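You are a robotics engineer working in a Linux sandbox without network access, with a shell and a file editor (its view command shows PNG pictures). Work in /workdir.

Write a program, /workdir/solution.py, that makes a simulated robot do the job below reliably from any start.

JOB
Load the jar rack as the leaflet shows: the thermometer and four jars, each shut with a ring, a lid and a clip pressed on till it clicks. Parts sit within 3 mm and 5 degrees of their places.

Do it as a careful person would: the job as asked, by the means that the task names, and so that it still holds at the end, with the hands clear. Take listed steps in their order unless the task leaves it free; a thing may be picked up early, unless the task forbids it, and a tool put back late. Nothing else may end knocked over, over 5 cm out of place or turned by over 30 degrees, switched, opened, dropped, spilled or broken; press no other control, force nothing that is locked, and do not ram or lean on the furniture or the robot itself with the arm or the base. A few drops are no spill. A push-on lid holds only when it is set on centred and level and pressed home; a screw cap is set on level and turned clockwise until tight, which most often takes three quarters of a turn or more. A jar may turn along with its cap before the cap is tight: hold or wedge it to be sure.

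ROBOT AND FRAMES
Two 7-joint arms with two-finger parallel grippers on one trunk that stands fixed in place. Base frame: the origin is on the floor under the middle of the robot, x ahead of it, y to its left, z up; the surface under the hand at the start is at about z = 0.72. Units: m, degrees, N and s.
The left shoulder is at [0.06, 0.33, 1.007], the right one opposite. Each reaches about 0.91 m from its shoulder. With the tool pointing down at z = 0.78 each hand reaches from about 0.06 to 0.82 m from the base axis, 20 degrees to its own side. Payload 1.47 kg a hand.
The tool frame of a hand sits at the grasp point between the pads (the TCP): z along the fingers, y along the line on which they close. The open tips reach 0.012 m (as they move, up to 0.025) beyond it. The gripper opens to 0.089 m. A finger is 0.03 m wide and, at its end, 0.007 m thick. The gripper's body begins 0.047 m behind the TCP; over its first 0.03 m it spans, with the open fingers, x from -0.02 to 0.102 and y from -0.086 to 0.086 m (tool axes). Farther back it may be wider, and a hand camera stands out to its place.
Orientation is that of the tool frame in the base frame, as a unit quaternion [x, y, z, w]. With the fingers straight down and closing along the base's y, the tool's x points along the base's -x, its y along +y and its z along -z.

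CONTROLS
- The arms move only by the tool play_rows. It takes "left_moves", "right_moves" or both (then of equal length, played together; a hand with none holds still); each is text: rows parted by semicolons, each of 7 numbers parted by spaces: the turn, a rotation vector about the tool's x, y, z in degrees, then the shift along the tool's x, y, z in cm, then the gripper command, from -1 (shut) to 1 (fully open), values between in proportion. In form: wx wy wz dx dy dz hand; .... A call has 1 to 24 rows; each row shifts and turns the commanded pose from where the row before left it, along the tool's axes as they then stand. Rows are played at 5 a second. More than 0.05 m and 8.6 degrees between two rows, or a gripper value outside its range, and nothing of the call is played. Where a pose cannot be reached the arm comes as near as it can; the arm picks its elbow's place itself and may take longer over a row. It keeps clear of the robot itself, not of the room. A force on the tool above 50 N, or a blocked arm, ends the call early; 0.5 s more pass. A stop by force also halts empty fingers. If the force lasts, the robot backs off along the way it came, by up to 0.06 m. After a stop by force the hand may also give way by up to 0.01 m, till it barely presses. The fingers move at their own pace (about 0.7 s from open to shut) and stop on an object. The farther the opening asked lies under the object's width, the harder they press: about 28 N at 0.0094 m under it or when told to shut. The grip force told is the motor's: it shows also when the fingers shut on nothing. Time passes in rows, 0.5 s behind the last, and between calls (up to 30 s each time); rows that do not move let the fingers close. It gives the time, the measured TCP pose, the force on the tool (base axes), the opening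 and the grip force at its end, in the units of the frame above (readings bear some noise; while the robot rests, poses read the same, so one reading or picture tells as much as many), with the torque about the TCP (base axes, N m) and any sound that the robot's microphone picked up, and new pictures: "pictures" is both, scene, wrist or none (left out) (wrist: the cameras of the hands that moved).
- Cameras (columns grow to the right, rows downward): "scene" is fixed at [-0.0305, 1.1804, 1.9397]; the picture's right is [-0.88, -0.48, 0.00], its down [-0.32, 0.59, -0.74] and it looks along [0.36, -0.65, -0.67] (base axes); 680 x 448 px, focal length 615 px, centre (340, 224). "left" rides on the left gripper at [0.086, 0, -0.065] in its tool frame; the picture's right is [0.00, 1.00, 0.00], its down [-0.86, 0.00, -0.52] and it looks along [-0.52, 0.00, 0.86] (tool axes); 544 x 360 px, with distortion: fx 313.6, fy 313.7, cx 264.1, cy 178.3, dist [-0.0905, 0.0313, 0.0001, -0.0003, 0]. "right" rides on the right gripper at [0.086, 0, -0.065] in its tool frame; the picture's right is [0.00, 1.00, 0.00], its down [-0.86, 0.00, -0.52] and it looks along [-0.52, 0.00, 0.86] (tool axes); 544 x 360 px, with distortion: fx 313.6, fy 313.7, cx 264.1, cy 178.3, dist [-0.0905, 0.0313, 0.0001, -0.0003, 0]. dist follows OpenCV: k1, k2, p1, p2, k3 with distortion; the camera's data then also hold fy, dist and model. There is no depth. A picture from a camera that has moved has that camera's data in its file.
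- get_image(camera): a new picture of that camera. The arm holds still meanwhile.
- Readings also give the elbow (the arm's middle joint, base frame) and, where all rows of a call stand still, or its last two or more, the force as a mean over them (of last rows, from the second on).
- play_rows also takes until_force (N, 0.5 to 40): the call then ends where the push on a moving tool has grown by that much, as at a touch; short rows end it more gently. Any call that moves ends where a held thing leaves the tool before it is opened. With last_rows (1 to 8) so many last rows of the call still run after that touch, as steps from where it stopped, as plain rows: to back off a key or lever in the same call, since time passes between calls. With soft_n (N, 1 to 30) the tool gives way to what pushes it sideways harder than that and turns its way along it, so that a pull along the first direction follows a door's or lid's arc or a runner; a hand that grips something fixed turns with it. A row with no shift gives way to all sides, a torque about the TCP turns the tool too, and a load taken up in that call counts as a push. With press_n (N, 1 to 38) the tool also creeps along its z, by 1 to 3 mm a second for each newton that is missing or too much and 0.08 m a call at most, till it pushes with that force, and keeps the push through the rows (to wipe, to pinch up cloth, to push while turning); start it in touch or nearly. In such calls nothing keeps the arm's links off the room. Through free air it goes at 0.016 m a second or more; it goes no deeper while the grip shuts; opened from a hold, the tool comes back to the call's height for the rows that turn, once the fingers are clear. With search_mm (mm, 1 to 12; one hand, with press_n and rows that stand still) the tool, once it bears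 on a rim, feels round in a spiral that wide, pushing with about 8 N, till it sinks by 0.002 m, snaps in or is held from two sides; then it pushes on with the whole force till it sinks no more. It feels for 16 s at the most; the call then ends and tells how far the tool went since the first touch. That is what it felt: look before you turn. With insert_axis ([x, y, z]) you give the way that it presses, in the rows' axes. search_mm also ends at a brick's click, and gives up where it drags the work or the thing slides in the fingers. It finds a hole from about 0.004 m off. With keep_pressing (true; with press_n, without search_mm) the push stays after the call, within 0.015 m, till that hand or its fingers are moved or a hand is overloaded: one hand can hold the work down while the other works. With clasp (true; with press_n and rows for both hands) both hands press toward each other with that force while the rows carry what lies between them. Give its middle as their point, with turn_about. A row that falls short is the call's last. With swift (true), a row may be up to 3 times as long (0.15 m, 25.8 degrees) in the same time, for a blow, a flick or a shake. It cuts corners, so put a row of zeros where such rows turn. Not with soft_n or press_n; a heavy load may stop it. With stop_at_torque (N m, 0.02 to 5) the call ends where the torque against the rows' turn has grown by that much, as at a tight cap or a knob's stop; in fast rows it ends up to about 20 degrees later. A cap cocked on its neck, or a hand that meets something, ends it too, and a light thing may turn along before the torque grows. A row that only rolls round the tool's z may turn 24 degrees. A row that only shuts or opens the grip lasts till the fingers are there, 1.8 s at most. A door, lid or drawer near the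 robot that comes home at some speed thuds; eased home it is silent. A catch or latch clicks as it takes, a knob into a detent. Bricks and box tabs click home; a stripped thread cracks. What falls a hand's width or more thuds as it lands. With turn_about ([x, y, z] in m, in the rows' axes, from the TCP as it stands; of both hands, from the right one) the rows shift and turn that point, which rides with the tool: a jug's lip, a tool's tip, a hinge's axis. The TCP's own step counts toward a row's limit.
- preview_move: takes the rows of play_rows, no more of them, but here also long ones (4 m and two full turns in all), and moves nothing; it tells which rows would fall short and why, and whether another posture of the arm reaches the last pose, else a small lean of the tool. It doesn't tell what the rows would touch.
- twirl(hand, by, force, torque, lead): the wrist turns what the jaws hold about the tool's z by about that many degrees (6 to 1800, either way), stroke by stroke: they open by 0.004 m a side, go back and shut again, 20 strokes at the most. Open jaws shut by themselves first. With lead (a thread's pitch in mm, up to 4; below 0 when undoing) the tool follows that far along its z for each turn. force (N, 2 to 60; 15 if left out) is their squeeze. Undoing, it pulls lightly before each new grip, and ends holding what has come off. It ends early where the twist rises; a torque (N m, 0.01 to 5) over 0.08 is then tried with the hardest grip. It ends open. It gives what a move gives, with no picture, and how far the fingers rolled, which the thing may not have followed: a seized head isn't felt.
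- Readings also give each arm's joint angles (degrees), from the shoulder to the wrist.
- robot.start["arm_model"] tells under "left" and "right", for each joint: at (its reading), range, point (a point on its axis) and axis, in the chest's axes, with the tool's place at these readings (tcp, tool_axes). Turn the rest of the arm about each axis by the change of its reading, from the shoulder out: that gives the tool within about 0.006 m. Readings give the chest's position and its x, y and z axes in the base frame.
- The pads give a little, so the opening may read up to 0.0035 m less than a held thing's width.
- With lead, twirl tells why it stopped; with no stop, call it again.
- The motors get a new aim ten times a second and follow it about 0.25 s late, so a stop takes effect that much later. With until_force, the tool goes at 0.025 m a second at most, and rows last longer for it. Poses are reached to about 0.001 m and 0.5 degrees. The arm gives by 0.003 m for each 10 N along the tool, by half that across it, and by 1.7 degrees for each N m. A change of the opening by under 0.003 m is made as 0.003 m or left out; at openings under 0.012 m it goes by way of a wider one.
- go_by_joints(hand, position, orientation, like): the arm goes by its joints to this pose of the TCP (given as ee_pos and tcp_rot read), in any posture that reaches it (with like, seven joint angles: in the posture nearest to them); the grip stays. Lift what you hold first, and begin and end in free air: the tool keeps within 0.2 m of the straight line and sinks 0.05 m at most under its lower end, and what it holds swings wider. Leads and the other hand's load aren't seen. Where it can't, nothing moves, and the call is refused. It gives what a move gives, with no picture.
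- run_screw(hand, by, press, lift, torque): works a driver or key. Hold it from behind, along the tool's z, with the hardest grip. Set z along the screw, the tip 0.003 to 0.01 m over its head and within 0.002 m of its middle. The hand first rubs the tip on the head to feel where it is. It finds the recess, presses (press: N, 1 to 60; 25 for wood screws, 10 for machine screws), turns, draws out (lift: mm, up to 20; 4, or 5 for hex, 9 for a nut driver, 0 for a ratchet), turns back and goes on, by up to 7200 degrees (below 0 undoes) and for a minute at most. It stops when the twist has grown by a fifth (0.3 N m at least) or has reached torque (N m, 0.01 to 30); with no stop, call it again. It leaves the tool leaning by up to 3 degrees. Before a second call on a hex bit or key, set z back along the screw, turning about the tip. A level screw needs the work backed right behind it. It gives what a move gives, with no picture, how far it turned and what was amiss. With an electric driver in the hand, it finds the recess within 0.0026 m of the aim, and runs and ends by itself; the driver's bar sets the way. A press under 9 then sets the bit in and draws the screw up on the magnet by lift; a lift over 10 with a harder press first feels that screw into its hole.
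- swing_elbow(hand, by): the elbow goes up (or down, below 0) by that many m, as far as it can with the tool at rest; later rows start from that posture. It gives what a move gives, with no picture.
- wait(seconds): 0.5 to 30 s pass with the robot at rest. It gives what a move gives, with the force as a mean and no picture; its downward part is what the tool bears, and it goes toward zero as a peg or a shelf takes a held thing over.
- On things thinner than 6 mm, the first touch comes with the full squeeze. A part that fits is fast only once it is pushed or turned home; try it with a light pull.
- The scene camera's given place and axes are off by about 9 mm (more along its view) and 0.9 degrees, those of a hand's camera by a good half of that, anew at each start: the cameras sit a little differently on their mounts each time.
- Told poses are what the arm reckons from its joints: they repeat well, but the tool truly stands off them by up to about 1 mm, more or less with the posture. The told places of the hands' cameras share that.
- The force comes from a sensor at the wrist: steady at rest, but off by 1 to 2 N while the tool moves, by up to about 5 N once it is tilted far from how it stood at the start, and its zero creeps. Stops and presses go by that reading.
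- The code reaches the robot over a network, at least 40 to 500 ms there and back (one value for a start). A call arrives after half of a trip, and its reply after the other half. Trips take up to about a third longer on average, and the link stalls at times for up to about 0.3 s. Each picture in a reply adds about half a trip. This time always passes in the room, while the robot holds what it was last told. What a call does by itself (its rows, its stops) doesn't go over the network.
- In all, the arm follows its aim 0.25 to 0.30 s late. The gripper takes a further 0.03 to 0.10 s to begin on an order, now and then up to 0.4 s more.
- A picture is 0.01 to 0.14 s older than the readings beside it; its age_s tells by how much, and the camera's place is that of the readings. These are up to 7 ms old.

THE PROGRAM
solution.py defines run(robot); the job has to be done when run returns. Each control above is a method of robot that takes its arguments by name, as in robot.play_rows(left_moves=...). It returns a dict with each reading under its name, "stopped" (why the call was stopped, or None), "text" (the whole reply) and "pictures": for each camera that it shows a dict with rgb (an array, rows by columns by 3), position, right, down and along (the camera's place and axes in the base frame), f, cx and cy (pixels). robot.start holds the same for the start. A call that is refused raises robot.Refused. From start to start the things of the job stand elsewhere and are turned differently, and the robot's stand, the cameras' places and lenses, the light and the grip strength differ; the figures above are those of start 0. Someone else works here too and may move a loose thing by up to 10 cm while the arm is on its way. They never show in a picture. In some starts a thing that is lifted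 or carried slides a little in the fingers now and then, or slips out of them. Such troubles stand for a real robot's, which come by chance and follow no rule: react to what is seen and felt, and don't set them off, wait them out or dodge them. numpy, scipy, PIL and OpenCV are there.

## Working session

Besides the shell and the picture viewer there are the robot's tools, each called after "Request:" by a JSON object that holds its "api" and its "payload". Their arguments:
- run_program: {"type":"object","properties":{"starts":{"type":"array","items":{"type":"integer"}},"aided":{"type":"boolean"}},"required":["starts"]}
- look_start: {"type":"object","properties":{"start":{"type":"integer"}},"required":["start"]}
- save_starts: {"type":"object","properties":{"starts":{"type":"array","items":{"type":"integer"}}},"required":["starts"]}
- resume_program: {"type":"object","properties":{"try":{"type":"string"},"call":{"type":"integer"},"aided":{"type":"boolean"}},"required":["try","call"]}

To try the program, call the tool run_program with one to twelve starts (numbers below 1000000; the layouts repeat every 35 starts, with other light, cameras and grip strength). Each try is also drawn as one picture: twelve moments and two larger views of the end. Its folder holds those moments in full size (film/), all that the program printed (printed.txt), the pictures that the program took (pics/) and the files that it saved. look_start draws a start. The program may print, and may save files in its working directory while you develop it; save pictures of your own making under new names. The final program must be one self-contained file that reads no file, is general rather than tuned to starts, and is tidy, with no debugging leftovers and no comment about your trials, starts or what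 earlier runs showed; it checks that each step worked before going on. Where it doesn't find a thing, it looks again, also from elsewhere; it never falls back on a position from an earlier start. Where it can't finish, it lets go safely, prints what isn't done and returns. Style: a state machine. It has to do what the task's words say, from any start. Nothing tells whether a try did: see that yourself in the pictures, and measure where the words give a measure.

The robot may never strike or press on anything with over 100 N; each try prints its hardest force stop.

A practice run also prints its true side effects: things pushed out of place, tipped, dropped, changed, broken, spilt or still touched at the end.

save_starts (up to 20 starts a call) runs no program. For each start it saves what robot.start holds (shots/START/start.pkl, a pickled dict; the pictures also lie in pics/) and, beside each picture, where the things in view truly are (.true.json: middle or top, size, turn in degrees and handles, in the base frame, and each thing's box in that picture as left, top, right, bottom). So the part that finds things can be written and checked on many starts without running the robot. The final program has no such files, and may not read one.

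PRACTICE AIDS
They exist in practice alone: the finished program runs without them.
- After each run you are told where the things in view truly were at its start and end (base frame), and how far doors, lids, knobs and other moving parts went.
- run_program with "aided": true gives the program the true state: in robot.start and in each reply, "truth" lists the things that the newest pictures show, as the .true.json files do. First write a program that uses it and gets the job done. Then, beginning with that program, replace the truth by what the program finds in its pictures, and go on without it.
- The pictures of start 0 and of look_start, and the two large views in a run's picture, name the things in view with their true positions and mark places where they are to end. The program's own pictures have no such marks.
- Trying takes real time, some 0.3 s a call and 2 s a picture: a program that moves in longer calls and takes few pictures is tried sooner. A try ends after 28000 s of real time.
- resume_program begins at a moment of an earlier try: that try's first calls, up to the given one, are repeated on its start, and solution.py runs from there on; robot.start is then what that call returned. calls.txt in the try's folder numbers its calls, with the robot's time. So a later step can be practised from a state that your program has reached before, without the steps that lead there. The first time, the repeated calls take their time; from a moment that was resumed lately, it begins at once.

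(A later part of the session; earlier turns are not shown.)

```bash
cd /workdir && cat src/g_job.py
```

```text
# ---------------------------------------------------------------- what is where

SEAT_HEIGHTS = {JAR: 0.049, RING: 0.0805, LID: 0.0897, CLIP: 0.0893, THERMOMETER: 0.078}
TUBE = len(CUPS)
JAR_TOP = BOARD + 0.08


class Bench:
    """What is known of the table: the furniture, the loose parts, and the stack of parts on each seat of the rack.

    Hints are where parts may be. One with a score was glimpsed there; one without is a place to search round.
    """

    def __init__(self):
        self.furniture, self.loose, self.hints = {}, [], []
        self.stacks = [[] for _ in range(TUBE + 1)]
        self.clutter = TABLE + 0.28

    @property
    def seated(self):
        return sum(self.stacks, [])

    @property
    def things(self):
        return [*self.furniture.values(), *self.loose, *self.seated]

    def others(self, thing):
        return [other for other in self.things if other is not thing]

    def ground(self, without=None):
        return Ground(self.clutter, self.others(without) + [hint for hint in self.hints if hint.score])

    def airspace(self):
        """The ground for free moves: while jars are loose, one may have been put anywhere."""
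        floor = JAR_TOP if self.furniture and self.due is JAR else TABLE
        return Ground(np.maximum(self.ground().height, floor))

    def missing(self, kind):
        return kind.count - sum(thing.kind is kind for thing in self.things)

    def suspect(self, kind, place):
        self.hints.insert(0, Thing(kind, pose(np.eye(3), (*place[:2], BOARD))))

    def doubt(self, thing):
        """Asks for a close look at a thing's place, and then for a search round it."""
        self.suspect(thing.kind, thing.place)
        self.hints.insert(0, Thing(thing.kind, thing.frame, thing.kind.sure))

    def weed(self):
        """Drops the hints that known parts account for."""
        self.hints = [hint for hint in self.hints if self.missing(hint.kind) and not (
            hint.score and any(np.linalg.norm(hint.place - thing.place) < 0.02 for thing in self.loose))]

    def seat_frame(self, kind, seat):
        """Where a part belongs. The rack's x is kept on the side of its square that lies nearest to the base's y."""
        rack, stack = self.furniture[RACK].frame, self.stacks[seat]
        middle = apply(rack, np.c_[np.r_[CUPS, [[0, 0]]] / 1000, np.zeros(TUBE + 1)])[seat]
        if stack:
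            middle = stack[-1 if kind is CLIP else 0].place
        return pose(rack[:3, :3], (*middle[:2], TABLE + SEAT_HEIGHTS[kind]))

    def open_seats(self, kind):
        level, seats = (0, [TUBE]) if kind is THERMOMETER else (PARTS.index(kind), range(TUBE))
        return {seat: self.seat_frame(kind, seat) for seat in seats if len(self.stacks[seat]) == level}

    def seats_near(self, kind, place=None, reach=np.inf):
        return [frame for frame in self.open_seats(kind).values()
                if place is None or apart(place_of(frame), place) < reach]

    @property
    def due(self):
        """The kind of part whose turn it is."""
        return next((kind for kind in PARTS if self.open_seats(kind)), None)

    def adopt(self, thing, views):
        """Notes a part that was found: as seated if it lies on an open seat, or else as loose."""
        for seat, frame in self.open_seats(thing.kind).items():
            if np.linalg.norm(thing.place - place_of(frame)) < 0.01:
                seated = lies_at(thing.kind, frame, views, self.things)
                if seated:
                    return self.stacks[seat].append(seated)
        return self.loose.append(thing)

    def move_rack(self, frame):
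        rack = self.furniture[RACK]
        frame = nearest_turn(frame, 90, rack.frame[:3, 0])
        for thing in self.seated:
            thing.frame = frame @ np.linalg.inv(rack.frame) @ thing.frame
        rack.frame = frame


# ---------------------------------------------------------------- moving and looking

TOUCH = 4.0
SURVEY_SPOTS = (((0.52, 0.33, 1.21), (0.62, 0.28, TABLE), 0), ((0.76, 0.33, 1.20), (0.68, 0.28, TABLE), 0),
                ((0.66, 0.06, 1.20), (0.69, 0.08, TABLE), -15))


def nearest_turn(frame, step, heading):
    """The frame, turned about its z by the multiple of a step that brings its x nearest to a heading."""
    return max(frame @ pose(headings(step), 0 * Z), key=lambda option: option[:3, 0] @ heading)


def hovering(tool):
    return shifted(backed_off(tool), (HOVER - 0.02) * Z)


def lookout(tool, load):
    """The hovering pose, drawn aside if need be so that a held lid does not hide the place under it."""
    hover = hovering(tool)
    eye, held, below = place_of(hover @ CAMERA_MOUNT), place_of(hover @ load.frame), place_of(tool @ load.frame)
    miss = np.linalg.norm(np.cross(unit(eye - held), below - held))
    aside = max(0.05 - miss, 0) * (load.kind is LID)
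    return shifted(hover, aside * unit((held - eye) * (1, 1, 0) - 0.05 * tool[:3, 0] * (1, 1, 0)))


class Body:
    """Both arms with their cameras. One works while the other is parked; the load is posed in the tool's frame."""

    def __init__(self, robot, bench):
        self.robot, self.bench = robot, bench
        self.arms = [Arm(robot, side) for side in ("left", "right")]
        self.lenses = {arm: Lens() for arm in self.arms}
        self.parked = set()
        self.load = None

    def play(self, arm, *goals, **options):
        """As Arm.play, but a stop is trouble, unless it is the touch that was asked for."""
        stopped = arm.play(goals, **options)
        if stopped and "left the tool" in stopped:
            self.lose_load(arm)
        if stopped and "until_force" not in options:
            raise Trouble(f"a move was {stopped}")
        return bool(stopped)

    def lose_load(self, arm):
        kind, self.load = self.load.kind, None
        self.bench.suspect(kind, place_of(arm.measured))
        raise Trouble(f"the {kind.name} slipped out of the fingers")

    def park(self, arm):
        if arm not in self.parked:
            self.sweep(arm, pose(turn(Z, arm.outward * 40 * DEG) @ FINGERS_DOWN, (0.32, arm.outward * 0.56, 1.10)))
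            self.parked.add(arm)

    def travel(self, arm, goal):
        for other in self.arms:
            if other is not arm:
                self.park(other)
        self.parked.discard(arm)
        self.sweep(arm, goal)

    def sweep(self, arm, goal):
        """Takes the tool to a pose, high enough over everything on the way."""
        way = arm.route(goal)
        points = [part[0] for part in hand_cloud(arm.gap, 0.0)]
        points += [apply(self.load.frame, self.load.kind.shape.skin)] if self.load else []
        need = -self.bench.airspace().clearance(way, [(np.concatenate(points), 0.02, 0.02)])
        steps = np.arange(len(way))
        lift = np.maximum(need - 0.02 * np.abs(steps - steps[:, None]), 0).max(1) * (len(way) > 2)
        self.play(arm, *shifted(way, lift[:, None] * Z)[int(lift[0] < 0.002):], goal, step=0.048, rest=1)
        posture = arm.solve(goal[None])[0]
        droop = arm.forward(posture)[1][0, 3, 2] - arm.read("elbow")[2]
        if droop > 0.03:
            arm.reading = self.robot.swing_elbow(hand=arm.side, by=float(droop))
        if np.linalg.norm(place_of(arm.measured - goal)) > 0.006 or angle_between(arm.measured, goal) > 3 * DEG:
            above = shifted(goal, max(TABLE + 0.3 - goal[2, 3], 0) * Z)
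            arm.play([shifted(arm.aim, place_of(above - goal))])
            arm.jump(above, posture[0])
            self.play(arm, goal, rest=1)

    def look(self, arm):
        picture = self.robot.get_image(camera=arm.side)["pictures"][arm.side]
        return View(picture, self.lenses[arm], float(arm.read("finger_gap")))

    def look_at(self, point, distance, count=2, arms=None):
        """Pictures of a point from well apart, by the arm that gets there most easily."""
        heading, bearing, rise = (grid(range(0, 360, 30), range(0, 360, 30), (48, 60, 72, 88)) * DEG).T
        ways = np.c_[np.cos(rise) * np.cos(bearing), np.cos(rise) * np.sin(bearing), np.sin(rise)]
        tools = tool_for_view(point + distance * ways, point, heading)
        ground, airspace = self.bench.ground(), self.bench.airspace()
        sight = point + 0.01 * Z + np.arange(0.05, distance, 0.01)[:, None] * ways[:, None]
        cost = 0.1 * np.sum(ground.under(sight, 0.009) > sight[..., 2], 1) + np.abs(rise - 60 * DEG)
        cost += 1 + tools[:, 2, 2]
        cost[airspace.clearance(tools, [(part[0], 0.02, 0.015) for part in hand_cloud(FULL_GAP, 0.0)]) < 0] = np.inf
        options = {arm: ground.strain(arm, tools) for arm in arms or self.arms}
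        arm = min(options, key=lambda arm: np.sort(cost + options[arm][1])[8] + 0.3 * (arm in self.parked))
        (q, strain), views = options[arm], []
        for _ in range(count):
            total = cost + strain + 0.4 * np.abs(q - arm.joints).max(1)
            if not np.isfinite(total.min()):
                break
            self.travel(arm, tools[np.argmin(total)])
            views.append(self.look(arm))
            cost = cost + 4 * ramp(ways @ ways[np.argmin(total)], np.cos(50 * DEG), 1)
        return views

    def lower(self, arm, desired, view, beyond=0.0):
        """Goes down to a pose as seen in the view, and beyond it, till a touch.

        Returns whether there was a touch, and the height that is left over the pose.
        """
        goal = pose(arm.aim[:3, :3] @ view.tool[:3, :3].T @ desired[:3, :3], place_of(desired + arm.aim - view.tool))
        entry = backed_off(goal)
        self.play(arm, shifted(entry, (arm.aim[2, 3] - entry[2, 3]) * Z), rest=1)
        sag = arm.aim[2, 3] - arm.measured[2, 3]
        creep = [backed_off(goal, by) for by in spaced(-beyond, 0.006, 0.002)[::-1]]
        touched = self.play(arm, entry, *creep, step=0.01, until_force=TOUCH)
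        return touched, arm.measured[2, 3] + sag - goal[2, 3]

    def rise(self, arm):
        self.play(arm, backed_off(arm.aim), hovering(arm.aim), step=0.015, rest=1)

    def open_round(self, arm, tool, width):
        """Opens the fingers round a thing as widely as is handy and as there is room for."""
        ground = self.bench.ground()
        slack = next((slack for slack in SLACKS if ground.room_to_grip(tool[None], width, slack)[0] > 0), SLACKS[-1])
        arm.play(gap=width + 2 * slack, rest=1)

    def let_go(self, arm, width):
        self.load = None
        self.open_round(arm, arm.aim, width)
        self.rise(arm)
        arm.play(gap=FULL_GAP, rest=1)

    @staticmethod
    def pinch_lightly(arm, width):
        """Feels for the opening at which the pads just hold a rubber ring; a harder grip squeezes it out."""
        gap = width - 0.002
        for attempt in range(14):
            arm.play(gap=gap, rest=2)
            force = arm.read("grip_force")
            if 0.25 < force < 1.05:
                return
            arm.play(gap=gap + 0.006)
            gap += min((force - 0.6) / 3000, 0.0003 if attempt else 0.002) if force > 1 else -0.00015
        raise Trouble("no light grip on the ring")

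    @staticmethod
    def press(arm):
        """Pushes down harder and harder till something clicks, and eases off again."""
        start, rest = arm.aim, arm.read("ft_force")
        for _ in range(9):
            if arm.clicks or np.linalg.norm(arm.read("ft_force") - rest) > 36:
                break
            if arm.play([shifted(arm.aim, -0.004 * Z)], step=0.002):
                break
        arm.play([shifted(start, (arm.measured[2, 3] - start[2, 3]) * Z)], step=0.005, rest=1)


# ---------------------------------------------------------------- the state machine

class Job:
    """Each state is a method that returns the next one."""
    MOST_TROUBLES, MOST_MOVES, MOST_SURVEYS = 40, 70, 7

    def __init__(self, robot):
        self.bench = Bench()
        self.body = Body(robot, self.bench)
        self.move, self.failures, self.combed = None, [], set()
        self.troubles = self.streak = self.moves = self.surveys = 0

    def run(self):
        state = self.survey
        while state:
            try:
                state = state()
            except (Trouble, self.body.robot.Refused) as trouble:
                print(f"Trouble: {trouble}.")
                self.troubles, self.streak = self.troubles + 1, self.streak + 1
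                state = self.recover if self.troubles < self.MOST_TROUBLES + 5 else None
        undone = [kind.name for kind in PARTS if sum(part.kind is kind for part in self.bench.seated) < kind.count]
        print(f"Not done: {', '.join(undone)}." if undone else "The rack is loaded.")

    def survey(self):
        """Looks over the whole table from high up, each time from a little elsewhere."""
        body, bench = self.body, self.bench
        if self.surveys == self.MOST_SURVEYS:
            return self.finish
        aside = 0.03 * (self.surveys % 4) * np.array([-1, (-1) ** self.surveys, 0])
        self.surveys, self.streak = self.surveys + 1, 0
        views, close_ups = {arm: [] for arm in body.arms}, {}
        for arm, lens in body.lenses.items():
            mirror = np.array([1, arm.outward, 1])
            for eye, target, heading in SURVEY_SPOTS:
                body.travel(arm, tool_for_view(eye * mirror + aside, target * mirror, heading * arm.outward * DEG))
                views[arm].append(body.look(arm))
            if not bench.furniture:
                arm.play(gap=0.03, rest=2)
                close_ups[arm] = [views[arm][-1], body.look(arm)]
                arm.play(gap=FULL_GAP)
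                learn_table(lens, views[arm])
                find_mount(lens, close_ups[arm])
        high, furniture = sum(views.values(), []), {}
        for kind in FURNITURE:
            near = bench.furniture and track(bench.furniture[kind], high, bench.things)
            furniture[kind] = near if near and near.score > kind.sure else find_furniture(kind, high, furniture.values())
        if any(thing.score < kind.sure for kind, thing in furniture.items()):
            return self.survey
        if bench.furniture:
            bench.move_rack(furniture.pop(RACK).frame)
        else:
            furniture[RACK].frame = nearest_turn(furniture[RACK].frame, 90, Y)
        bench.furniture.update(furniture)
        bench.loose, bench.hints, bench.clutter = [], [], TABLE + 0.15
        for arm in reversed(close_ups):
            around_rack = body.look_at(bench.furniture[RACK].place, 0.33, 3, [arm])
            calibrate(body.lenses[arm], close_ups[arm], views[arm] + around_rack,
                      [bench.furniture[kind] for kind in (RACK, JAR_BOARD, LID_BOARD)])
        return partial(self.sort_out, high)

    def sort_out(self, views):
        """Takes what is plain to see for known, and notes the rest for a closer look."""
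        bench = self.bench
        for kind in filter(bench.missing, PARTS):
            found = find_parts(kind, Planes(views, (0.62, 0), (0.33, 0.66)), bench.things, bench.seats_near(kind))
            for thing in found[:2 * kind.count + 1]:
                plain = kind.spins and tilt_of(thing.frame) < 0.01 and thing.score > 1.3 * kind.sure
                if plain and bench.missing(kind) and apart(thing.place, bench.furniture[RACK].place) > 0.1:
                    bench.loose.append(thing)
                else:
                    bench.hints.append(thing)
        bench.weed()
        bench.clutter = find_clutter(views, bench.things + bench.hints)
        return self.choose

    def choose(self):
        """Picks the next part, its grip and where it goes; or else, where to look."""
        bench, kind = self.bench, self.bench.due
        bench.weed()
        if kind is None or self.troubles >= self.MOST_TROUBLES or self.moves >= self.MOST_MOVES:
            return self.finish
        if self.streak >= 4:
            return self.survey
        hint = next((hint for hint in bench.hints if hint.kind is kind), None)
        if hint:
            return partial(self.inspect, hint)
        things = [thing for thing in bench.loose if thing.kind is kind]
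        self.move = things and plan_move(things, bench.open_seats(kind), self.body.arms, bench.ground, self.failures)
        if self.move:
            self.moves += 1
            return self.grasp
        if things and bench.hints:
            return partial(self.inspect, bench.hints[0])
        return self.comb if bench.missing(kind) and (kind, self.surveys) not in self.combed else self.survey

    def comb(self):
        """Lays out a search from close by, starting at the board that the missing kind came on."""
        bench, kind = self.bench, self.bench.due
        self.combed.add((kind, self.surveys))
        home = bench.furniture[LID_BOARD if kind in (LID, CLIP) else JAR_BOARD].frame
        spots = apply(home, grid((-0.09, 0.09), (-0.13, 0.08), [0]))
        spots = np.r_[spots, grid((0.4, 0.6, 0.8), around(0.5, 0.25), [0])[:15 * (self.surveys > 1)]]
        for spot in sorted(spots, key=lambda spot: -apart(spot, apply(home, -0.1 * Y[None])[0])):
            bench.suspect(kind, spot)
        return self.choose

    def inspect(self, hint):
        """Takes a close look at a place where a part may be."""
        bench, kind = self.bench, hint.kind
        views = self.body.look_at(hint.place, 0.2 if hint.score else 0.27)
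        bench.hints.remove(hint)
        reach = 0.03 if hint.score else 0.15
        seats = bench.seats_near(kind, hint.place, reach)
        found = views and find_parts(kind, Planes(views, hint.place, (reach, reach)), bench.things, seats)
        if not hint.score:
            bench.hints[:0] = found[:bench.missing(kind) + 1]
        elif found:
            thing = refit(kind, found[0].frame, views, bench.things, tips=[0] if kind.spins else TIPS)
            if thing.score > kind.sure * (1 if kind.spins or self.combed else 1.3):
                bench.adopt(thing, views)
        return self.choose

    def grasp(self):
        """Looks at the part from just above, goes down round it and lifts it."""
        body, bench, move = self.body, self.bench, self.move
        arm, kind, width = move.arm, move.thing.kind, move.hold.width / 1000
        body.travel(arm, hovering(move.source @ move.grip))
        view = body.look(arm)
        bench.loose.remove(move.thing)
        bench.suspect(kind, move.thing.place)
        seen = track(Thing(kind, move.source), [view], bench.things)
        if seen.score < 0.8 * kind.sure or apart(seen.place, move.thing.place) > 0.006:
            raise Trouble(f"the {kind.name} is not where it was")
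        move.source = spun_like(seen, move.source)
        tool = move.source @ move.grip
        self.failures.append(tool)
        body.open_round(arm, tool, width)
        tight = bench.ground().room_to_grip(tool[None], width, SLACKS[-1])[0] < 0.002
        touched, left = body.lower(arm, tool, view, beyond=0.005 * tight)
        if left > 0.003:
            raise Trouble(f"the fingers met something on their way down to the {kind.name}")
        if touched or tight:
            body.play(arm, backed_off(arm.aim, tip_depth(width) - tip_depth(arm.gap) + 0.0007 if touched else -left))
        if kind is RING:
            body.pinch_lightly(arm, width)
        else:
            arm.play(gap=max(width - 0.0095, 0), rest=2)
        if not -0.006 < arm.read("finger_gap") - width < 0.004:
            raise Trouble(f"the fingers did not close on the {kind.name}")
        bench.hints.pop(0)
        body.load = Thing(kind, np.linalg.inv(move.grip))
        body.rise(arm)
        self.failures.pop()
        return self.carry

    def carry(self, tries=2):
        """Brings the part over its place, and measures both there till the way down is known."""
        body, move = self.body, self.move
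        arm, kind = move.arm, move.thing.kind
        tool = tool_for_load(body.load, shifted(move.target, kind.drop * Z), move.target @ move.grip)
        for _ in range(4):
            body.travel(arm, lookout(tool, body.load))
            view = body.look(arm)
            load = measure_load(body.load, view)
            if arm.read("finger_gap") < move.hold.width / 1000 - 0.007:
                body.lose_load(arm)
            if not load:
                raise Trouble(f"the {kind.name} is not to be seen in the fingers")
            body.load = load
            if move.seat is not None:
                self.measure_seat(move.seat, view)
                seat = nearest_turn(self.bench.seat_frame(kind, move.seat), 180, move.target[:3, 0])
                move.target = spun_like(Thing(kind, seat), move.target)
            former, tool = tool, tool_for_load(load, shifted(move.target, kind.drop * Z), tool)
            if apart(place_of(tool), place_of(former)) < 0.005 and angle_between(tool, former) < 4 * DEG:
                return partial(self.put, tool, view, tries)
        raise Trouble(f"the {kind.name} keeps shifting in the fingers")

    def measure_seat(self, seat, view):
        bench, load = self.bench, self.body.load
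        things = bench.things + [Thing(load.kind, view.tool @ load.frame)]
        seen = track(bench.furniture[RACK], [view], things)
        if seen.score > 0.7 * RACK.sure:
            bench.move_rack(seen.frame)
        elif not bench.stacks[seat]:
            self.streak += 4
            raise Trouble("the rack is not where it was")
        stack = bench.stacks[seat]
        for thing in stack[-2 if load.kind is LID else -1:]:
            seen = track(thing, [view], things, 0.003)
            if seen.score > 0.6 * thing.kind.sure and apart(seen.place, thing.place) < 0.005:
                thing.frame = seen.frame
            elif thing is stack[-1]:
                self.failures.append(self.move.target @ self.move.grip)
                bench.doubt(stack.pop())
                raise Trouble(f"the {thing.kind.name} is not to be seen on its seat")

    def put(self, tool, view, tries):
        """Sets the part down till it bears, presses a clip home, and lets go."""
        body, move = self.body, self.move
        arm, kind = move.arm, move.thing.kind
        arm.clicks, snaps = 0, kind is CLIP and move.seat is not None
        home = body.lower(arm, tool, view, beyond=0.0 if kind.drop else 0.007)[1] < (0.007 if snaps else 0.004)
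        if home and snaps:
            body.press(arm)
        if not (arm.clicks if snaps else home):
            body.rise(arm)
            if tries > 1:
                return partial(self.carry, tries - 1)
            self.failures.append(tool)
            raise Trouble(f"the {kind.name} did not go home")
        self.bench.suspect(kind, place_of(move.target))
        body.let_go(arm, move.hold.width / 1000)
        return self.verify

    def verify(self):
        """Looks whether the part lies as it was set down."""
        bench, move = self.bench, self.move
        kind, view = move.thing.kind, self.body.look(move.arm)
        thing = lies_at(kind, move.target, [view], bench.things, 0.01 if move.seat is None else 0.004)
        bench.hints.pop(0)
        if not thing and not (kind is CLIP and move.arm.clicks):
            bench.doubt(Thing(kind, move.target))
            raise Trouble(f"the {kind.name} does not lie as it should")
        (bench.loose if move.seat is None else bench.stacks[move.seat]).append(thing or Thing(kind, move.target))
        self.streak = 0
        return self.choose

    def recover(self):
        """Sets down what the hand holds where it came from, and gets clear."""
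        body, move = self.body, self.move
        if body.load:
            tool = tool_for_load(body.load, move.source, move.source @ move.grip)
            body.travel(move.arm, hovering(tool))
            body.lower(move.arm, tool, body.look(move.arm), beyond=0.006)
            self.bench.suspect(body.load.kind, place_of(move.source))
        if move and move.arm.gap < FULL_GAP:
            body.let_go(move.arm, move.hold.width / 1000)
        return self.choose if self.bench.furniture else self.survey

    def finish(self):
        for arm in self.body.arms:
            self.body.park(arm)


def run(robot):
    Job(robot).run()
```

```bash
cd /workdir && cat src/c_view.py src/d_kinds.py
```

```text
# ---------------------------------------------------------------- solids and outlines

class Block:
    """A box along its owner's axes; sizes in mm."""

    def __init__(self, x, y, z):
        self.low, self.high = np.array([x, y, z], float).T / 1000

    def slab(self, start, way, inset, axis):
        a = (self.low[axis] + inset - start[axis]) / way[axis]
        b = (self.high[axis] - inset - start[axis]) / way[axis]
        return np.minimum(a, b), np.maximum(a, b)

    def span(self, start, way, inset):
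        """How far along each ray it enters and leaves the solid; rays are given as rows of x, y and z."""
        enter, leave = zip(*[self.slab(start, way, inset, axis) for axis in range(3)])
        return np.max(enter, 0), np.min(leave, 0)

    @property
    def corners(self):
        return grid(*zip(self.low, self.high))

    def skin(self, step):
        """Points all over the surface."""
        points = grid(*[spaced(low, high, step) for low, high in zip(self.low, self.high)])
        return points[np.any((points == self.low) | (points == self.high), 1)]


class Drum(Block):
    """A cylinder along its owner's z; sizes in mm."""

    def __init__(self, radius, z, x=0, y=0):
        super().__init__((x - radius, x + radius), (y - radius, y + radius), z)
        self.radius, self.middle = radius / 1000, np.array([x, y]) / 1000

    def span(self, start, way, inset):
        x, y, square = start[0] - self.middle[0], start[1] - self.middle[1], way[0] ** 2 + way[1] ** 2
        nearest = -(x * way[0] + y * way[1]) / square
        half = ((self.radius - inset) ** 2 - (x + nearest * way[0]) ** 2 - (y + nearest * way[1]) ** 2) / square
        half = np.sign(half) * np.sqrt(np.abs(half))
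        enter, leave = self.slab(start, way, inset, 2)
        return np.maximum(enter, nearest - half), np.minimum(leave, nearest + half)

    def skin(self, step):
        section = grid(spaced(0, self.radius, step), spaced(self.low[2], self.high[2], step))
        rim = (section[:, 0] == self.radius) | np.isin(section[:, 1], (self.low[2], self.high[2]))
        return np.concatenate([circle(*1000 * np.r_[ring, self.middle], count=1 + int(6.3 * ring[0] / step))[:, :3]
                               for ring in section[rim]])


class Wall(Drum):
    """A tube's wall, as a ray meets it on its way into the hollow, or else on its way out."""

    def __init__(self, radii, z, inward):
        super().__init__(radii[1], z)
        self.hollow, self.inward = Drum(radii[0], (-9000, 9000)), inward

    def span(self, start, way, inset):
        enter, leave = super().span(start, way, inset)
        into, out = self.hollow.span(start, way, -inset)
        return (enter, np.minimum(leave, into)) if self.inward else (np.maximum(enter, out), leave)


def tube(radii, z):
    return [Wall(radii, z, inward) for inward in (True, False)]


class Slope(Block):
    """A wedge: the part of a box under the plane through its lowest front edge and its highest back edge."""

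    def span(self, start, way, inset):
        enter, leave = super().span(start, way, inset)
        normal = unit(np.cross(self.high - self.low, Y))
        toward = np.tensordot(normal, way, 1)
        cut = (self.low @ normal - np.tensordot(normal, start, 1) - inset) / toward
        return np.where(toward < 0, np.maximum(enter, cut), enter), np.where(toward < 0, leave, np.minimum(leave, cut))


def first_hit(solids, points, goal, inset):
    """The share of the way from each point to the goal at which a solid is met (inf: none)."""
    start, way = (np.moveaxis(rays, -1, 0).copy() for rays in np.broadcast_arrays(points, goal - points))
    way[np.abs(way) < 1e-9] = 1e-9
    hit = np.full(start.shape[1:], np.inf)
    for solid in solids:
        enter, leave = solid.span(start, way, inset)
        hit = np.where(np.minimum(leave, 1) > np.maximum(enter, 0), np.minimum(hit, enter), hit)
    return hit


def hidden(solids, points, eye):
    return first_hit(solids, points, eye, 0.0004) < np.inf


def circle(radius, z, x=0, y=0, count=36):
    """Edge samples as rows of a point (given in mm) and a tangent."""
    angle = (np.arange(count) + 0.5) * 2 * np.pi / count
    cos, sin, zero = np.cos(angle), np.sin(angle), 0 * angle
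    return np.c_[np.c_[x + radius * cos, y + radius * sin, z + zero] / 1000, -sin, cos, zero]


def path(*corners, step=4.0):
    rows = []
    for a, b in zip(np.array(corners[:-1], float), np.array(corners[1:], float)):
        count = max(1, round(np.linalg.norm(b - a) / step))
        part = (np.arange(count)[:, None] + 0.5) / count
        rows.append(np.c_[(a + part * (b - a)) / 1000, np.tile(unit(b - a), (count, 1))])
    return np.concatenate(rows)


def rectangle(x, y, z, step=4.0):
    return path(*[(x[i], y[j], z) for i, j in ((0, 0), (1, 0), (1, 1), (0, 1), (0, 0))], step=step)


class Shape:
    """Solids, the edges that show well, and round flanks (radius, heights) that show against the background.

    The screens are the solids as far as they hide those edges: without hollows and clear glass.
    """

    def __init__(self, solids, edges, flanks=(), screens=None):
        self.solids, self.edges = solids, np.concatenate(edges)
        self.screens = solids if screens is None else screens
        self.flanks = np.array([(side * radius, z) for radius, heights in flanks for z in heights
                                for side in (-1, 1)]).reshape(-1, 2) / 1000
        self.size = np.linalg.norm(self.edges[:, :3], axis=1).max()

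    @cached_property
    def skin(self):
        return np.concatenate([solid.skin(0.005) for solid in self.solids])

    def outline(self, frames, eye):
        """Edge points and tangents in the base frame, and which of them face the eye."""
        rot = frames[..., :3, :3]
        eye = (eye - place_of(frames))[..., None, :] @ rot
        rows = np.broadcast_to(self.edges, frames.shape[:-2] + self.edges.shape)
        if len(self.flanks):
            radius, height = self.flanks.T[..., None]
            toward = unit(eye * [1, 1, 0])
            cos = np.abs(radius) / np.maximum(apart(eye, 0 * Z)[..., None], np.abs(radius))
            points = (np.abs(radius) * cos * toward + radius * np.sqrt(1 - cos ** 2) * np.cross(Z, toward)
                      + height * Z)
            rows = np.concatenate([rows, np.concatenate([points, 0 * points + Z], -1)], -2)
        shown = ~hidden(self.screens, rows[..., :3], eye)
        return apply(frames, rows[..., :3]), rows[..., 3:] @ np.swapaxes(rot, -1, -2), shown


def finger_solids(gap, slack=0.0):
    half, tip = 500 * gap, 1000 * tip_depth(gap)
    return [Block((-15, 15), sorted((side * half, side * (half + thick + 1000 * slack))), (tip - far, tip - near))
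            for side in (-1, 1) for thick, near, far in ((7, 0, 13), (13, 13, 32), (25, 32, 60))]


# ---------------------------------------------------------------- pictures

def ramp(value, off, on):
    return np.clip((value - off) / (on - off), 0, 1)


def grain_of(image, faint):
    """Edge normals as doubled angles, of length 1 on a clear edge."""
    gx, gy = (cv2.Sobel(image, -1, *order, scale=1 / 8) for order in ((1, 0), (0, 1)))
    xx, yy, xy = dot(gx, gx), dot(gy, gy), dot(gx, gy)
    return np.dstack([xx - yy, 2 * xy]) / (xx + yy + faint ** 2 + 1e-6)[..., None]


def doubled(normals):
    return np.stack([normals[..., 0] ** 2 - normals[..., 1] ** 2, 2 * normals[..., 0] * normals[..., 1]], -1)


class Lens:
    """What is learnt about a hand camera: where it truly sits, and how it renders the table's colour."""

    def __init__(self):
        self.mount = CAMERA_MOUNT.copy()
        self.table = None


class View:
    """One picture of a hand camera."""

    def __init__(self, picture, lens, gap):
        self.rgb, self.lens, self.gap = picture["rgb"], lens, gap
        axes = Rotation.from_matrix(np.c_[picture["right"], picture["down"], picture["along"]]).as_matrix()
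        self.tool = pose(axes, picture["position"]) @ np.linalg.inv(CAMERA_MOUNT)
        self.focal = np.array([picture["f"], picture["fy"]])
        self.centre = np.array([picture["cx"], picture["cy"]])
        self.dist = np.array(picture["dist"])
        self.last = np.array(self.rgb.shape[1::-1]) - 1
        grain = np.median(np.abs(cv2.Laplacian(self.rgb[..., 1].astype(np.float32), -1)))
        self.smooth = cv2.GaussianBlur(self.rgb.astype(np.float32), (0, 0), np.clip(0.5 + 0.03 * grain, 0.6, 0.9))
        self.light = cv2.GaussianBlur(self.smooth.mean(-1), (0, 0), 2) + 0.3 * np.median(self.smooth)

    @property
    def camera(self):
        return self.tool @ self.lens.mount

    @property
    def eye(self):
        return place_of(self.camera)

    def project(self, points):
        camera = self.camera
        x, y, z = np.tensordot(camera[:3, :3].T, points - place_of(camera), (1, -1))
        x, y = x / np.maximum(z, 1e-4), y / np.maximum(z, 1e-4)
        k1, k2, p1, p2, k3 = self.dist
        square = np.minimum(x * x + y * y, 2)
        gain = 1 + square * (k1 + square * (k2 + square * k3)) + 2 * (p2 * x + p1 * y)
        return np.stack([(x * gain + p2 * square) * self.focal[0] + self.centre[0],
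                         (y * gain + p1 * square) * self.focal[1] + self.centre[1]], -1)

    @cached_property
    def free(self):
        """The pixels that the hand's own fingers leave free."""
        free = np.ones(self.rgb.shape[:2], np.float32)
        for solid in finger_solids(self.gap):
            corners = solid.corners + 0.001 * np.sign(solid.corners - solid.corners.mean(0))
            pixels = np.clip(self.project(apply(self.tool, corners)), -2000, 2000)
            cv2.fillConvexPoly(free, cv2.convexHull(pixels.round().astype(np.int32)), 0)
        return free

    def sample(self, image, pixels):
        """The image's values at pixel places; zero outside."""
        flat = pixels.reshape(-1, 2).astype(np.float32)
        rows = np.resize(flat, (-(-len(flat) // 1024), min(len(flat), 1024), 2))
        values = cv2.remap(image, rows, None, cv2.INTER_LINEAR).reshape((-1,) + image.shape[2:])
        return values[:len(flat)].reshape(pixels.shape[:-1] + image.shape[2:])

    def inside(self, pixels):
        x, y = np.moveaxis(pixels, -1, 0)
        return (x > 3) & (y > 3) & (x < self.last[0] - 3) & (y < self.last[1] - 3)

    def sees(self, pixels):
        return (self.sample(self.free, pixels) > 0.99) & self.inside(pixels)

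    def normals(self, points, tangents):
        pixels = self.project(points)
        return pixels, unit(self.project(points + 1e-4 * tangents) - pixels)[..., ::-1] * [1, -1]

    @cached_property
    def grain(self):
        return grain_of(self.smooth, 0.05 * self.light)

    @cached_property
    def chroma(self):
        level = np.log(self.smooth + 4)
        return level[..., ::2] - level[..., 1:2]

    @cached_property
    def paints(self):
        """How much each pixel looks like each material, with the table's colour as the white balance."""
        red, blue = np.moveaxis(self.chroma - self.lens.table, -1, 0)
        bright = np.log((self.smooth.max(-1) + 4) / (np.median(self.smooth.max(-1)) + 4))

        def near(to_red, to_blue, spread):
            return np.exp(-(((red - to_red) ** 2 + (blue - to_blue) ** 2) / spread ** 2) ** 2)

        paints = {
            "table": near(0, -0.01, 0.10),
            "steel": near(0.14, -0.07, 0.085) * ramp(bright, 0.6, 0.3),
            "glass": np.maximum(near(0.05, -0.17, 0.09), 0.7 * ramp(self.smooth.min(-1), 205, 235)),
            "paper": near(0.16, -0.11, 0.10) * ramp(bright, -0.45, -0.1),
            "wood": ramp(blue, -0.25, -0.35) * ramp(blue, -1.2, -0.9) * ramp(red, 0.2, 0.3) * ramp(red, 0.8, 0.65),
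            "rubber": ramp(red, 0.6, 0.85) * ramp(red + 1.6 * blue, 0.3, 0),
            "red": ramp(red + blue, 0, 0.08) * ramp(red, 0.18, 0.26),
            "dark": ramp(bright, 0.2, -0.6) * ramp(blue, -1.0, -0.4) * ramp(red, 0.9, 0.5)}
        return {name: (255 * paint).astype(np.uint8) for name, paint in paints.items()}

    def paint(self, name, pixels):
        return self.sample(self.paints[name], pixels) / 255

    def scale(self, point):
        """Pixels per metre at a point."""
        return self.focal[0] / np.linalg.norm(point - self.eye)

    def edges(self, points, tangents, reach):
        """For each sample the offset in pixels to the edge next to it, its clearness, and pixels per metre."""
        pixels, normal = self.normals(points, tangents)
        steps = np.arange(-reach - 1, reach + 1.01, 0.5)
        line = pixels[:, None] + steps[:, None] * normal[:, None]
        profile = np.stack([self.sample(self.smooth, line + along * normal[:, None, ::-1] * [1, -1])
                            for along in (-1, 0, 1)])
        across = np.linalg.norm(profile.mean(0)[:, 2:] - profile.mean(0)[:, :-2], axis=-1)
        along = np.linalg.norm(profile[2] - profile[0], axis=-1)[:, 2:-2] / 2
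        before, here, after = across[:, :-2], across[:, 1:-1], across[:, 2:]
        clear = np.clip(here - 1.5 * along, 0, None) * (here > before) * (here >= after)
        clear = clear ** 2 / (clear ** 2 + (0.045 * self.sample(self.light, pixels)[:, None]) ** 2 + 1e-6)
        offset = steps[2:-2] + 0.25 * (before - after) / np.minimum(before - 2 * here + after, -1e-9)
        best = np.arange(len(points)), np.argmax(clear * np.exp(-(steps[2:-2] / reach) ** 2), 1)
        slope = np.stack([np.sum((self.project(points + 1e-4 * axis) - pixels) * normal, -1)
                          for axis in (X, Y, Z)], -1) / 1e-4
        return np.clip(offset[best], -reach, reach), clear[best], slope


# ---------------------------------------------------------------- the things of the job

TABLE = 0.72
BOARD = TABLE + 0.009
FLOORS = TABLE, BOARD
UPRIGHT = np.eye(3)[None]


def headings(step, whole=360):
    return turn(Z, np.arange(0, whole, step) * DEG)


def leaning(step, pitch, roll=0):
    return headings(step) @ turn(Y, roll * DEG) @ turn(X, pitch * DEG)


def dots(radius, z, count=6):
    return circle(radius, z, count=count)[:, :3]


def facing(points, normals):
    """Marks that only count where they are seen squarely, as under glass; a longer normal allows more slant."""
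    return np.c_[points, np.broadcast_to(normals, points.shape)]


def shown_marks(marks, frames, eye):
    """Where marks are in the base frame, and how much each counts from the eye."""
    points = apply(frames, marks[:, :3])
    if marks.shape[1] == 3:
        return points, np.ones(points.shape[:-1])
    return points, ramp(dot(marks[:, 3:] @ np.swapaxes(frames[..., :3, :3], -1, -2), unit(eye - points)), 0.6, 1)


@dataclass(eq=False)
class Kind:
    """What a kind of thing looks like: its shape, and the marks on it and beside it that have and lack its paint.

    Its rests are rows of a pitch in degrees at which it lies firm, and the floors on which it may do so.
    Its leans are orientations in which it may be propped on an edge.
    """
    name: str
    count: int
    shape: Shape
    paint: str
    marks: np.ndarray
    beside: np.ndarray
    rests: tuple = ()
    leans: tuple = ()
    stands: tuple = (UPRIGHT,)
    drop: float = 0.0
    spins: bool = False
    sure: float = 0.3
    plain: float = 0.25

    def resting(self, turns, floor):
        """Poses over the origin with the lowest point on the floor."""
        return pose(turns, np.outer(floor - np.min(turns[:, 2] @ self.shape.skin.T, 1), Z))


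def board(name, solids, edges):
    shape = Shape([Block((-130, 130), (-135, 135), (0, 9))] + solids,
                  [rectangle((-129.6, 129.6), (-134.8, 134.8), 9, step=14)] + edges, screens=solids[:1])
    return Kind(name, 1, shape, "wood", rectangle((-115, 115), (-120, 120), 9, step=60)[:, :3],
                rectangle((-148, 148), (-153, 153), 0, step=75)[:, :3], sure=0.36)


def clip_edges(y):
    return [path((-30.15, y, -20), (-30.15, y, 10.8), (30.15, y, 10.8), (30.15, y, -20), step=5),
            path((-27.75, y, -15), (-27.75, y, 8.8), (27.75, y, 8.8), (27.75, y, -15), step=5),
            path((-10.6, 0.9 * y, 12), (-10.6, 0.9 * y, 21.2), (10.6, 0.9 * y, 21.2), (10.6, 0.9 * y, 12))]


CUPS = grid((-43, 43), (-43, 43))
PEDESTALS = around(94.5, 31.5)[::2]

RACK = Kind("rack", 1, Shape(
    [Drum(97, (0, 9)), Drum(11, (9, 62))] + [Drum(28.5, (9, 29), *cup) for cup in CUPS],
    [circle(97, 8.7, count=80), circle(7.6, 60, count=20)]
    + [circle(*rim, *cup, count=16) for cup in CUPS for rim in ((27, 28.5), (25.1, 25.3))],
    screens=[Drum(97, (0, 8.7)), Drum(11, (9, 60))] + [Drum(28.5, (9, 25.3), *cup) for cup in CUPS]),
    "steel", np.r_[dots(88, 9, 12), dots(40, 9)], dots(112, 0, 12), plain=0.45)
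JAR_BOARD = board(
    "jar board", [Drum(16, (9, 44), 70, -90)] + [Drum(radius, (9, top), -85, y) for y in PEDESTALS
                                                   for radius, top in ((21.5, 19), (17, 23))],
    [circle(10, 44, 70, -90, 10)] + [circle(17.3, 23, -85, y, 12) for y in PEDESTALS])
LID_BOARD = board("lid board", [Block((-94.5, 94.5), (-111, -59), (9, 40.2))],
                  [rectangle((-94, 94), (-110.7, -59.3), 39.9, step=8)])
LEAFLET = Kind("leaflet", 1, Shape(
    [Slope((-3, 152), (-212, 212), (0, 280))],
    [path((144, 210.4, 260), (0, 210.4, 2), (0, -210.4, 2), (144, -210.4, 260), (144, 210.4, 260), step=14)],
    screens=[]), "paper", grid((0.05, 0.2, 0.5, 0.85), around(0.195, 0.065)) @ [[0.144, 0, 0.26], [0, 1, 0]],
    np.r_[grid([-0.015], around(0.2, 0.04), [0]), grid((0.01, 0.03), (-0.235, 0.235), [0])], sure=0.2)

JAR_SIDE = np.r_[dots(21, -22, 9), dots(21, -6, 10), dots(21, 10, 11)]
JAR_OUTWARD = unit(JAR_SIDE * (1, 1, 0))
JAR = Kind("jar", 4, Shape(
    [Drum(24, (-40, 25)), Drum(27, (25, 30)), Drum(20, (30, 40))],
    [circle(27, 30), circle(27, 24.8), circle(16.4, 38.5), circle(16.4, 35.5),
     circle(21, -36, count=16), circle(23.8, -38.3, count=32)],
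    flanks=[(21, range(-30, 22, 6)), (24, range(-30, 22, 12)), (19.8, (32, 34, 36, 38))],
    screens=[Drum(21, (-36, 25)), Drum(27, (24.8, 30)), Drum(19, (30, 35.5)), *tube((16.4, 19), (35.5, 38.5))]),
    "red", np.r_[facing(dots(11, 37, 8), 3 * Z), facing(JAR_SIDE, JAR_OUTWARD)],
    np.r_[facing(dots(18.5, 39, 8), 3 * Z), facing(0.021 * JAR_OUTWARD + 0.032 * Z, JAR_OUTWARD)],
    rests=((0, FLOORS), (87.3, FLOORS)), stands=(UPRIGHT, leaning(30, 87.3)), spins=True, plain=0.4)
RING = Kind("ring", 4, Shape(
    [Drum(27, (-1.5, 1.5))], [circle(26.9, 1.4), circle(27, -1.5), circle(20.7, 1.4)]),
    "rubber", dots(24, 1.5, 12), dots(12, 1.5),
    rests=((0, FLOORS + (BOARD + 0.010, BOARD + 0.070)),), leans=(leaning(60, 15),), drop=0.004, spins=True)
LID = Kind("lid", 4, Shape(
    [Drum(27, (-8, 2.6)), Drum(25, (2.6, 5)), Drum(9, (5, 7.8))],
    [circle(26.95, -8), circle(26.95, 2.6), circle(25, 5.1, count=24), circle(11, 5, count=16),
     circle(8.95, 7.7, count=16)]),
    "glass", np.r_[dots(19, 5, 8), dots(5, 8, 3)], dots(36, -2, 8),
    rests=((0, FLOORS),), leans=(leaning(45, 15),), spins=True)
CLIP = Kind("clip", 4, Shape(
    [Block((-30.15, 30.15), (-6, 6), (8.8, 10.8)), Block((-10.6, 10.6), (-5.6, 5.6), (10.8, 21.2)),
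     Block((-30.15, -27.75), (-6, 6), (-21, 8.8)), Block((27.75, 30.15), (-6, 6), (-21, 8.8))],
    clip_edges(-6) + clip_edges(6) + [path((side * x, -5, z), (side * x, 5, z), step=3.3) for side in (-1, 1)
                                      for x, z in ((30.15, 10.8), (10.5, 21), (29.7, -20.8), (25.4, -16.2))]),
    "dark", grid((-0.007, 0, 0.007), (-0.002, 0.002), [0.017]),
    np.r_[grid((-0.018, 0.018), [0], [0.022]), grid([0], [0], [0.031])],
    rests=((90, FLOORS), (0, (TABLE, BOARD + 0.003))),
    leans=[leaning(10, *lean) for lean in ((73, 0), (90, -10), (90, 10), (108, 0), (122, 0), (143, 0))],
    stands=(headings(30, 180), leaning(30, 90)), plain=0.6)
THERMOMETER = Kind("thermometer", 1, Shape(
    [Drum(7, (-69, -8)), Drum(7.5, (-8, 52.5)), Drum(8.7, (52.5, 69))],
    [circle(8.6, 52.7, count=16), circle(8.5, 63.8, count=16)],
    flanks=[(7, range(-64, -10, 6)), (7.5, range(-5, 50, 6)), (8.7, (55, 58, 61))],
    screens=[Drum(7, (-69, -8)), Drum(7.5, (-8, 52.7)), Drum(8.6, (52.7, 63.8))]),
    "red", dots(3, 61, 4), dots(16, 61), rests=((0, (BOARD,)), (89.3, FLOORS)),
    stands=(leaning(30, 89.3),), spins=True)

FURNITURE = RACK, JAR_BOARD, LID_BOARD, LEAFLET
PARTS = JAR, RING, LID, CLIP, THERMOMETER


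@dataclass(eq=False)
class Thing:
    kind: Kind
    frame: np.ndarray
    score: float = 0.0

    @property
    def place(self):
        return place_of(self.frame)

    def hides(self, points, eye):
        inverse = np.linalg.inv(self.frame)
        return hidden(self.kind.shape.solids, apply(inverse, points), apply(inverse, eye[None]))


def finger_shape(gap):
    half, tip, edges = 500 * gap, 1000 * tip_depth(gap) - 1.5, []
    for side in (-1, 1):
        pad, back = side * half, side * (half + 7.2)
        edges += [path((-11, pad, tip), (11, pad, tip), step=2),
                  path((-14.9, pad, tip - 3), (-14.9, pad, tip - 25), step=2),
                  path((15, back, tip), (15, back, tip - 10), step=1.5),
                  path((15, side * (half + 3), tip), (15, side * (half + 6), tip), step=0.75)]
    return Shape([], edges)
```

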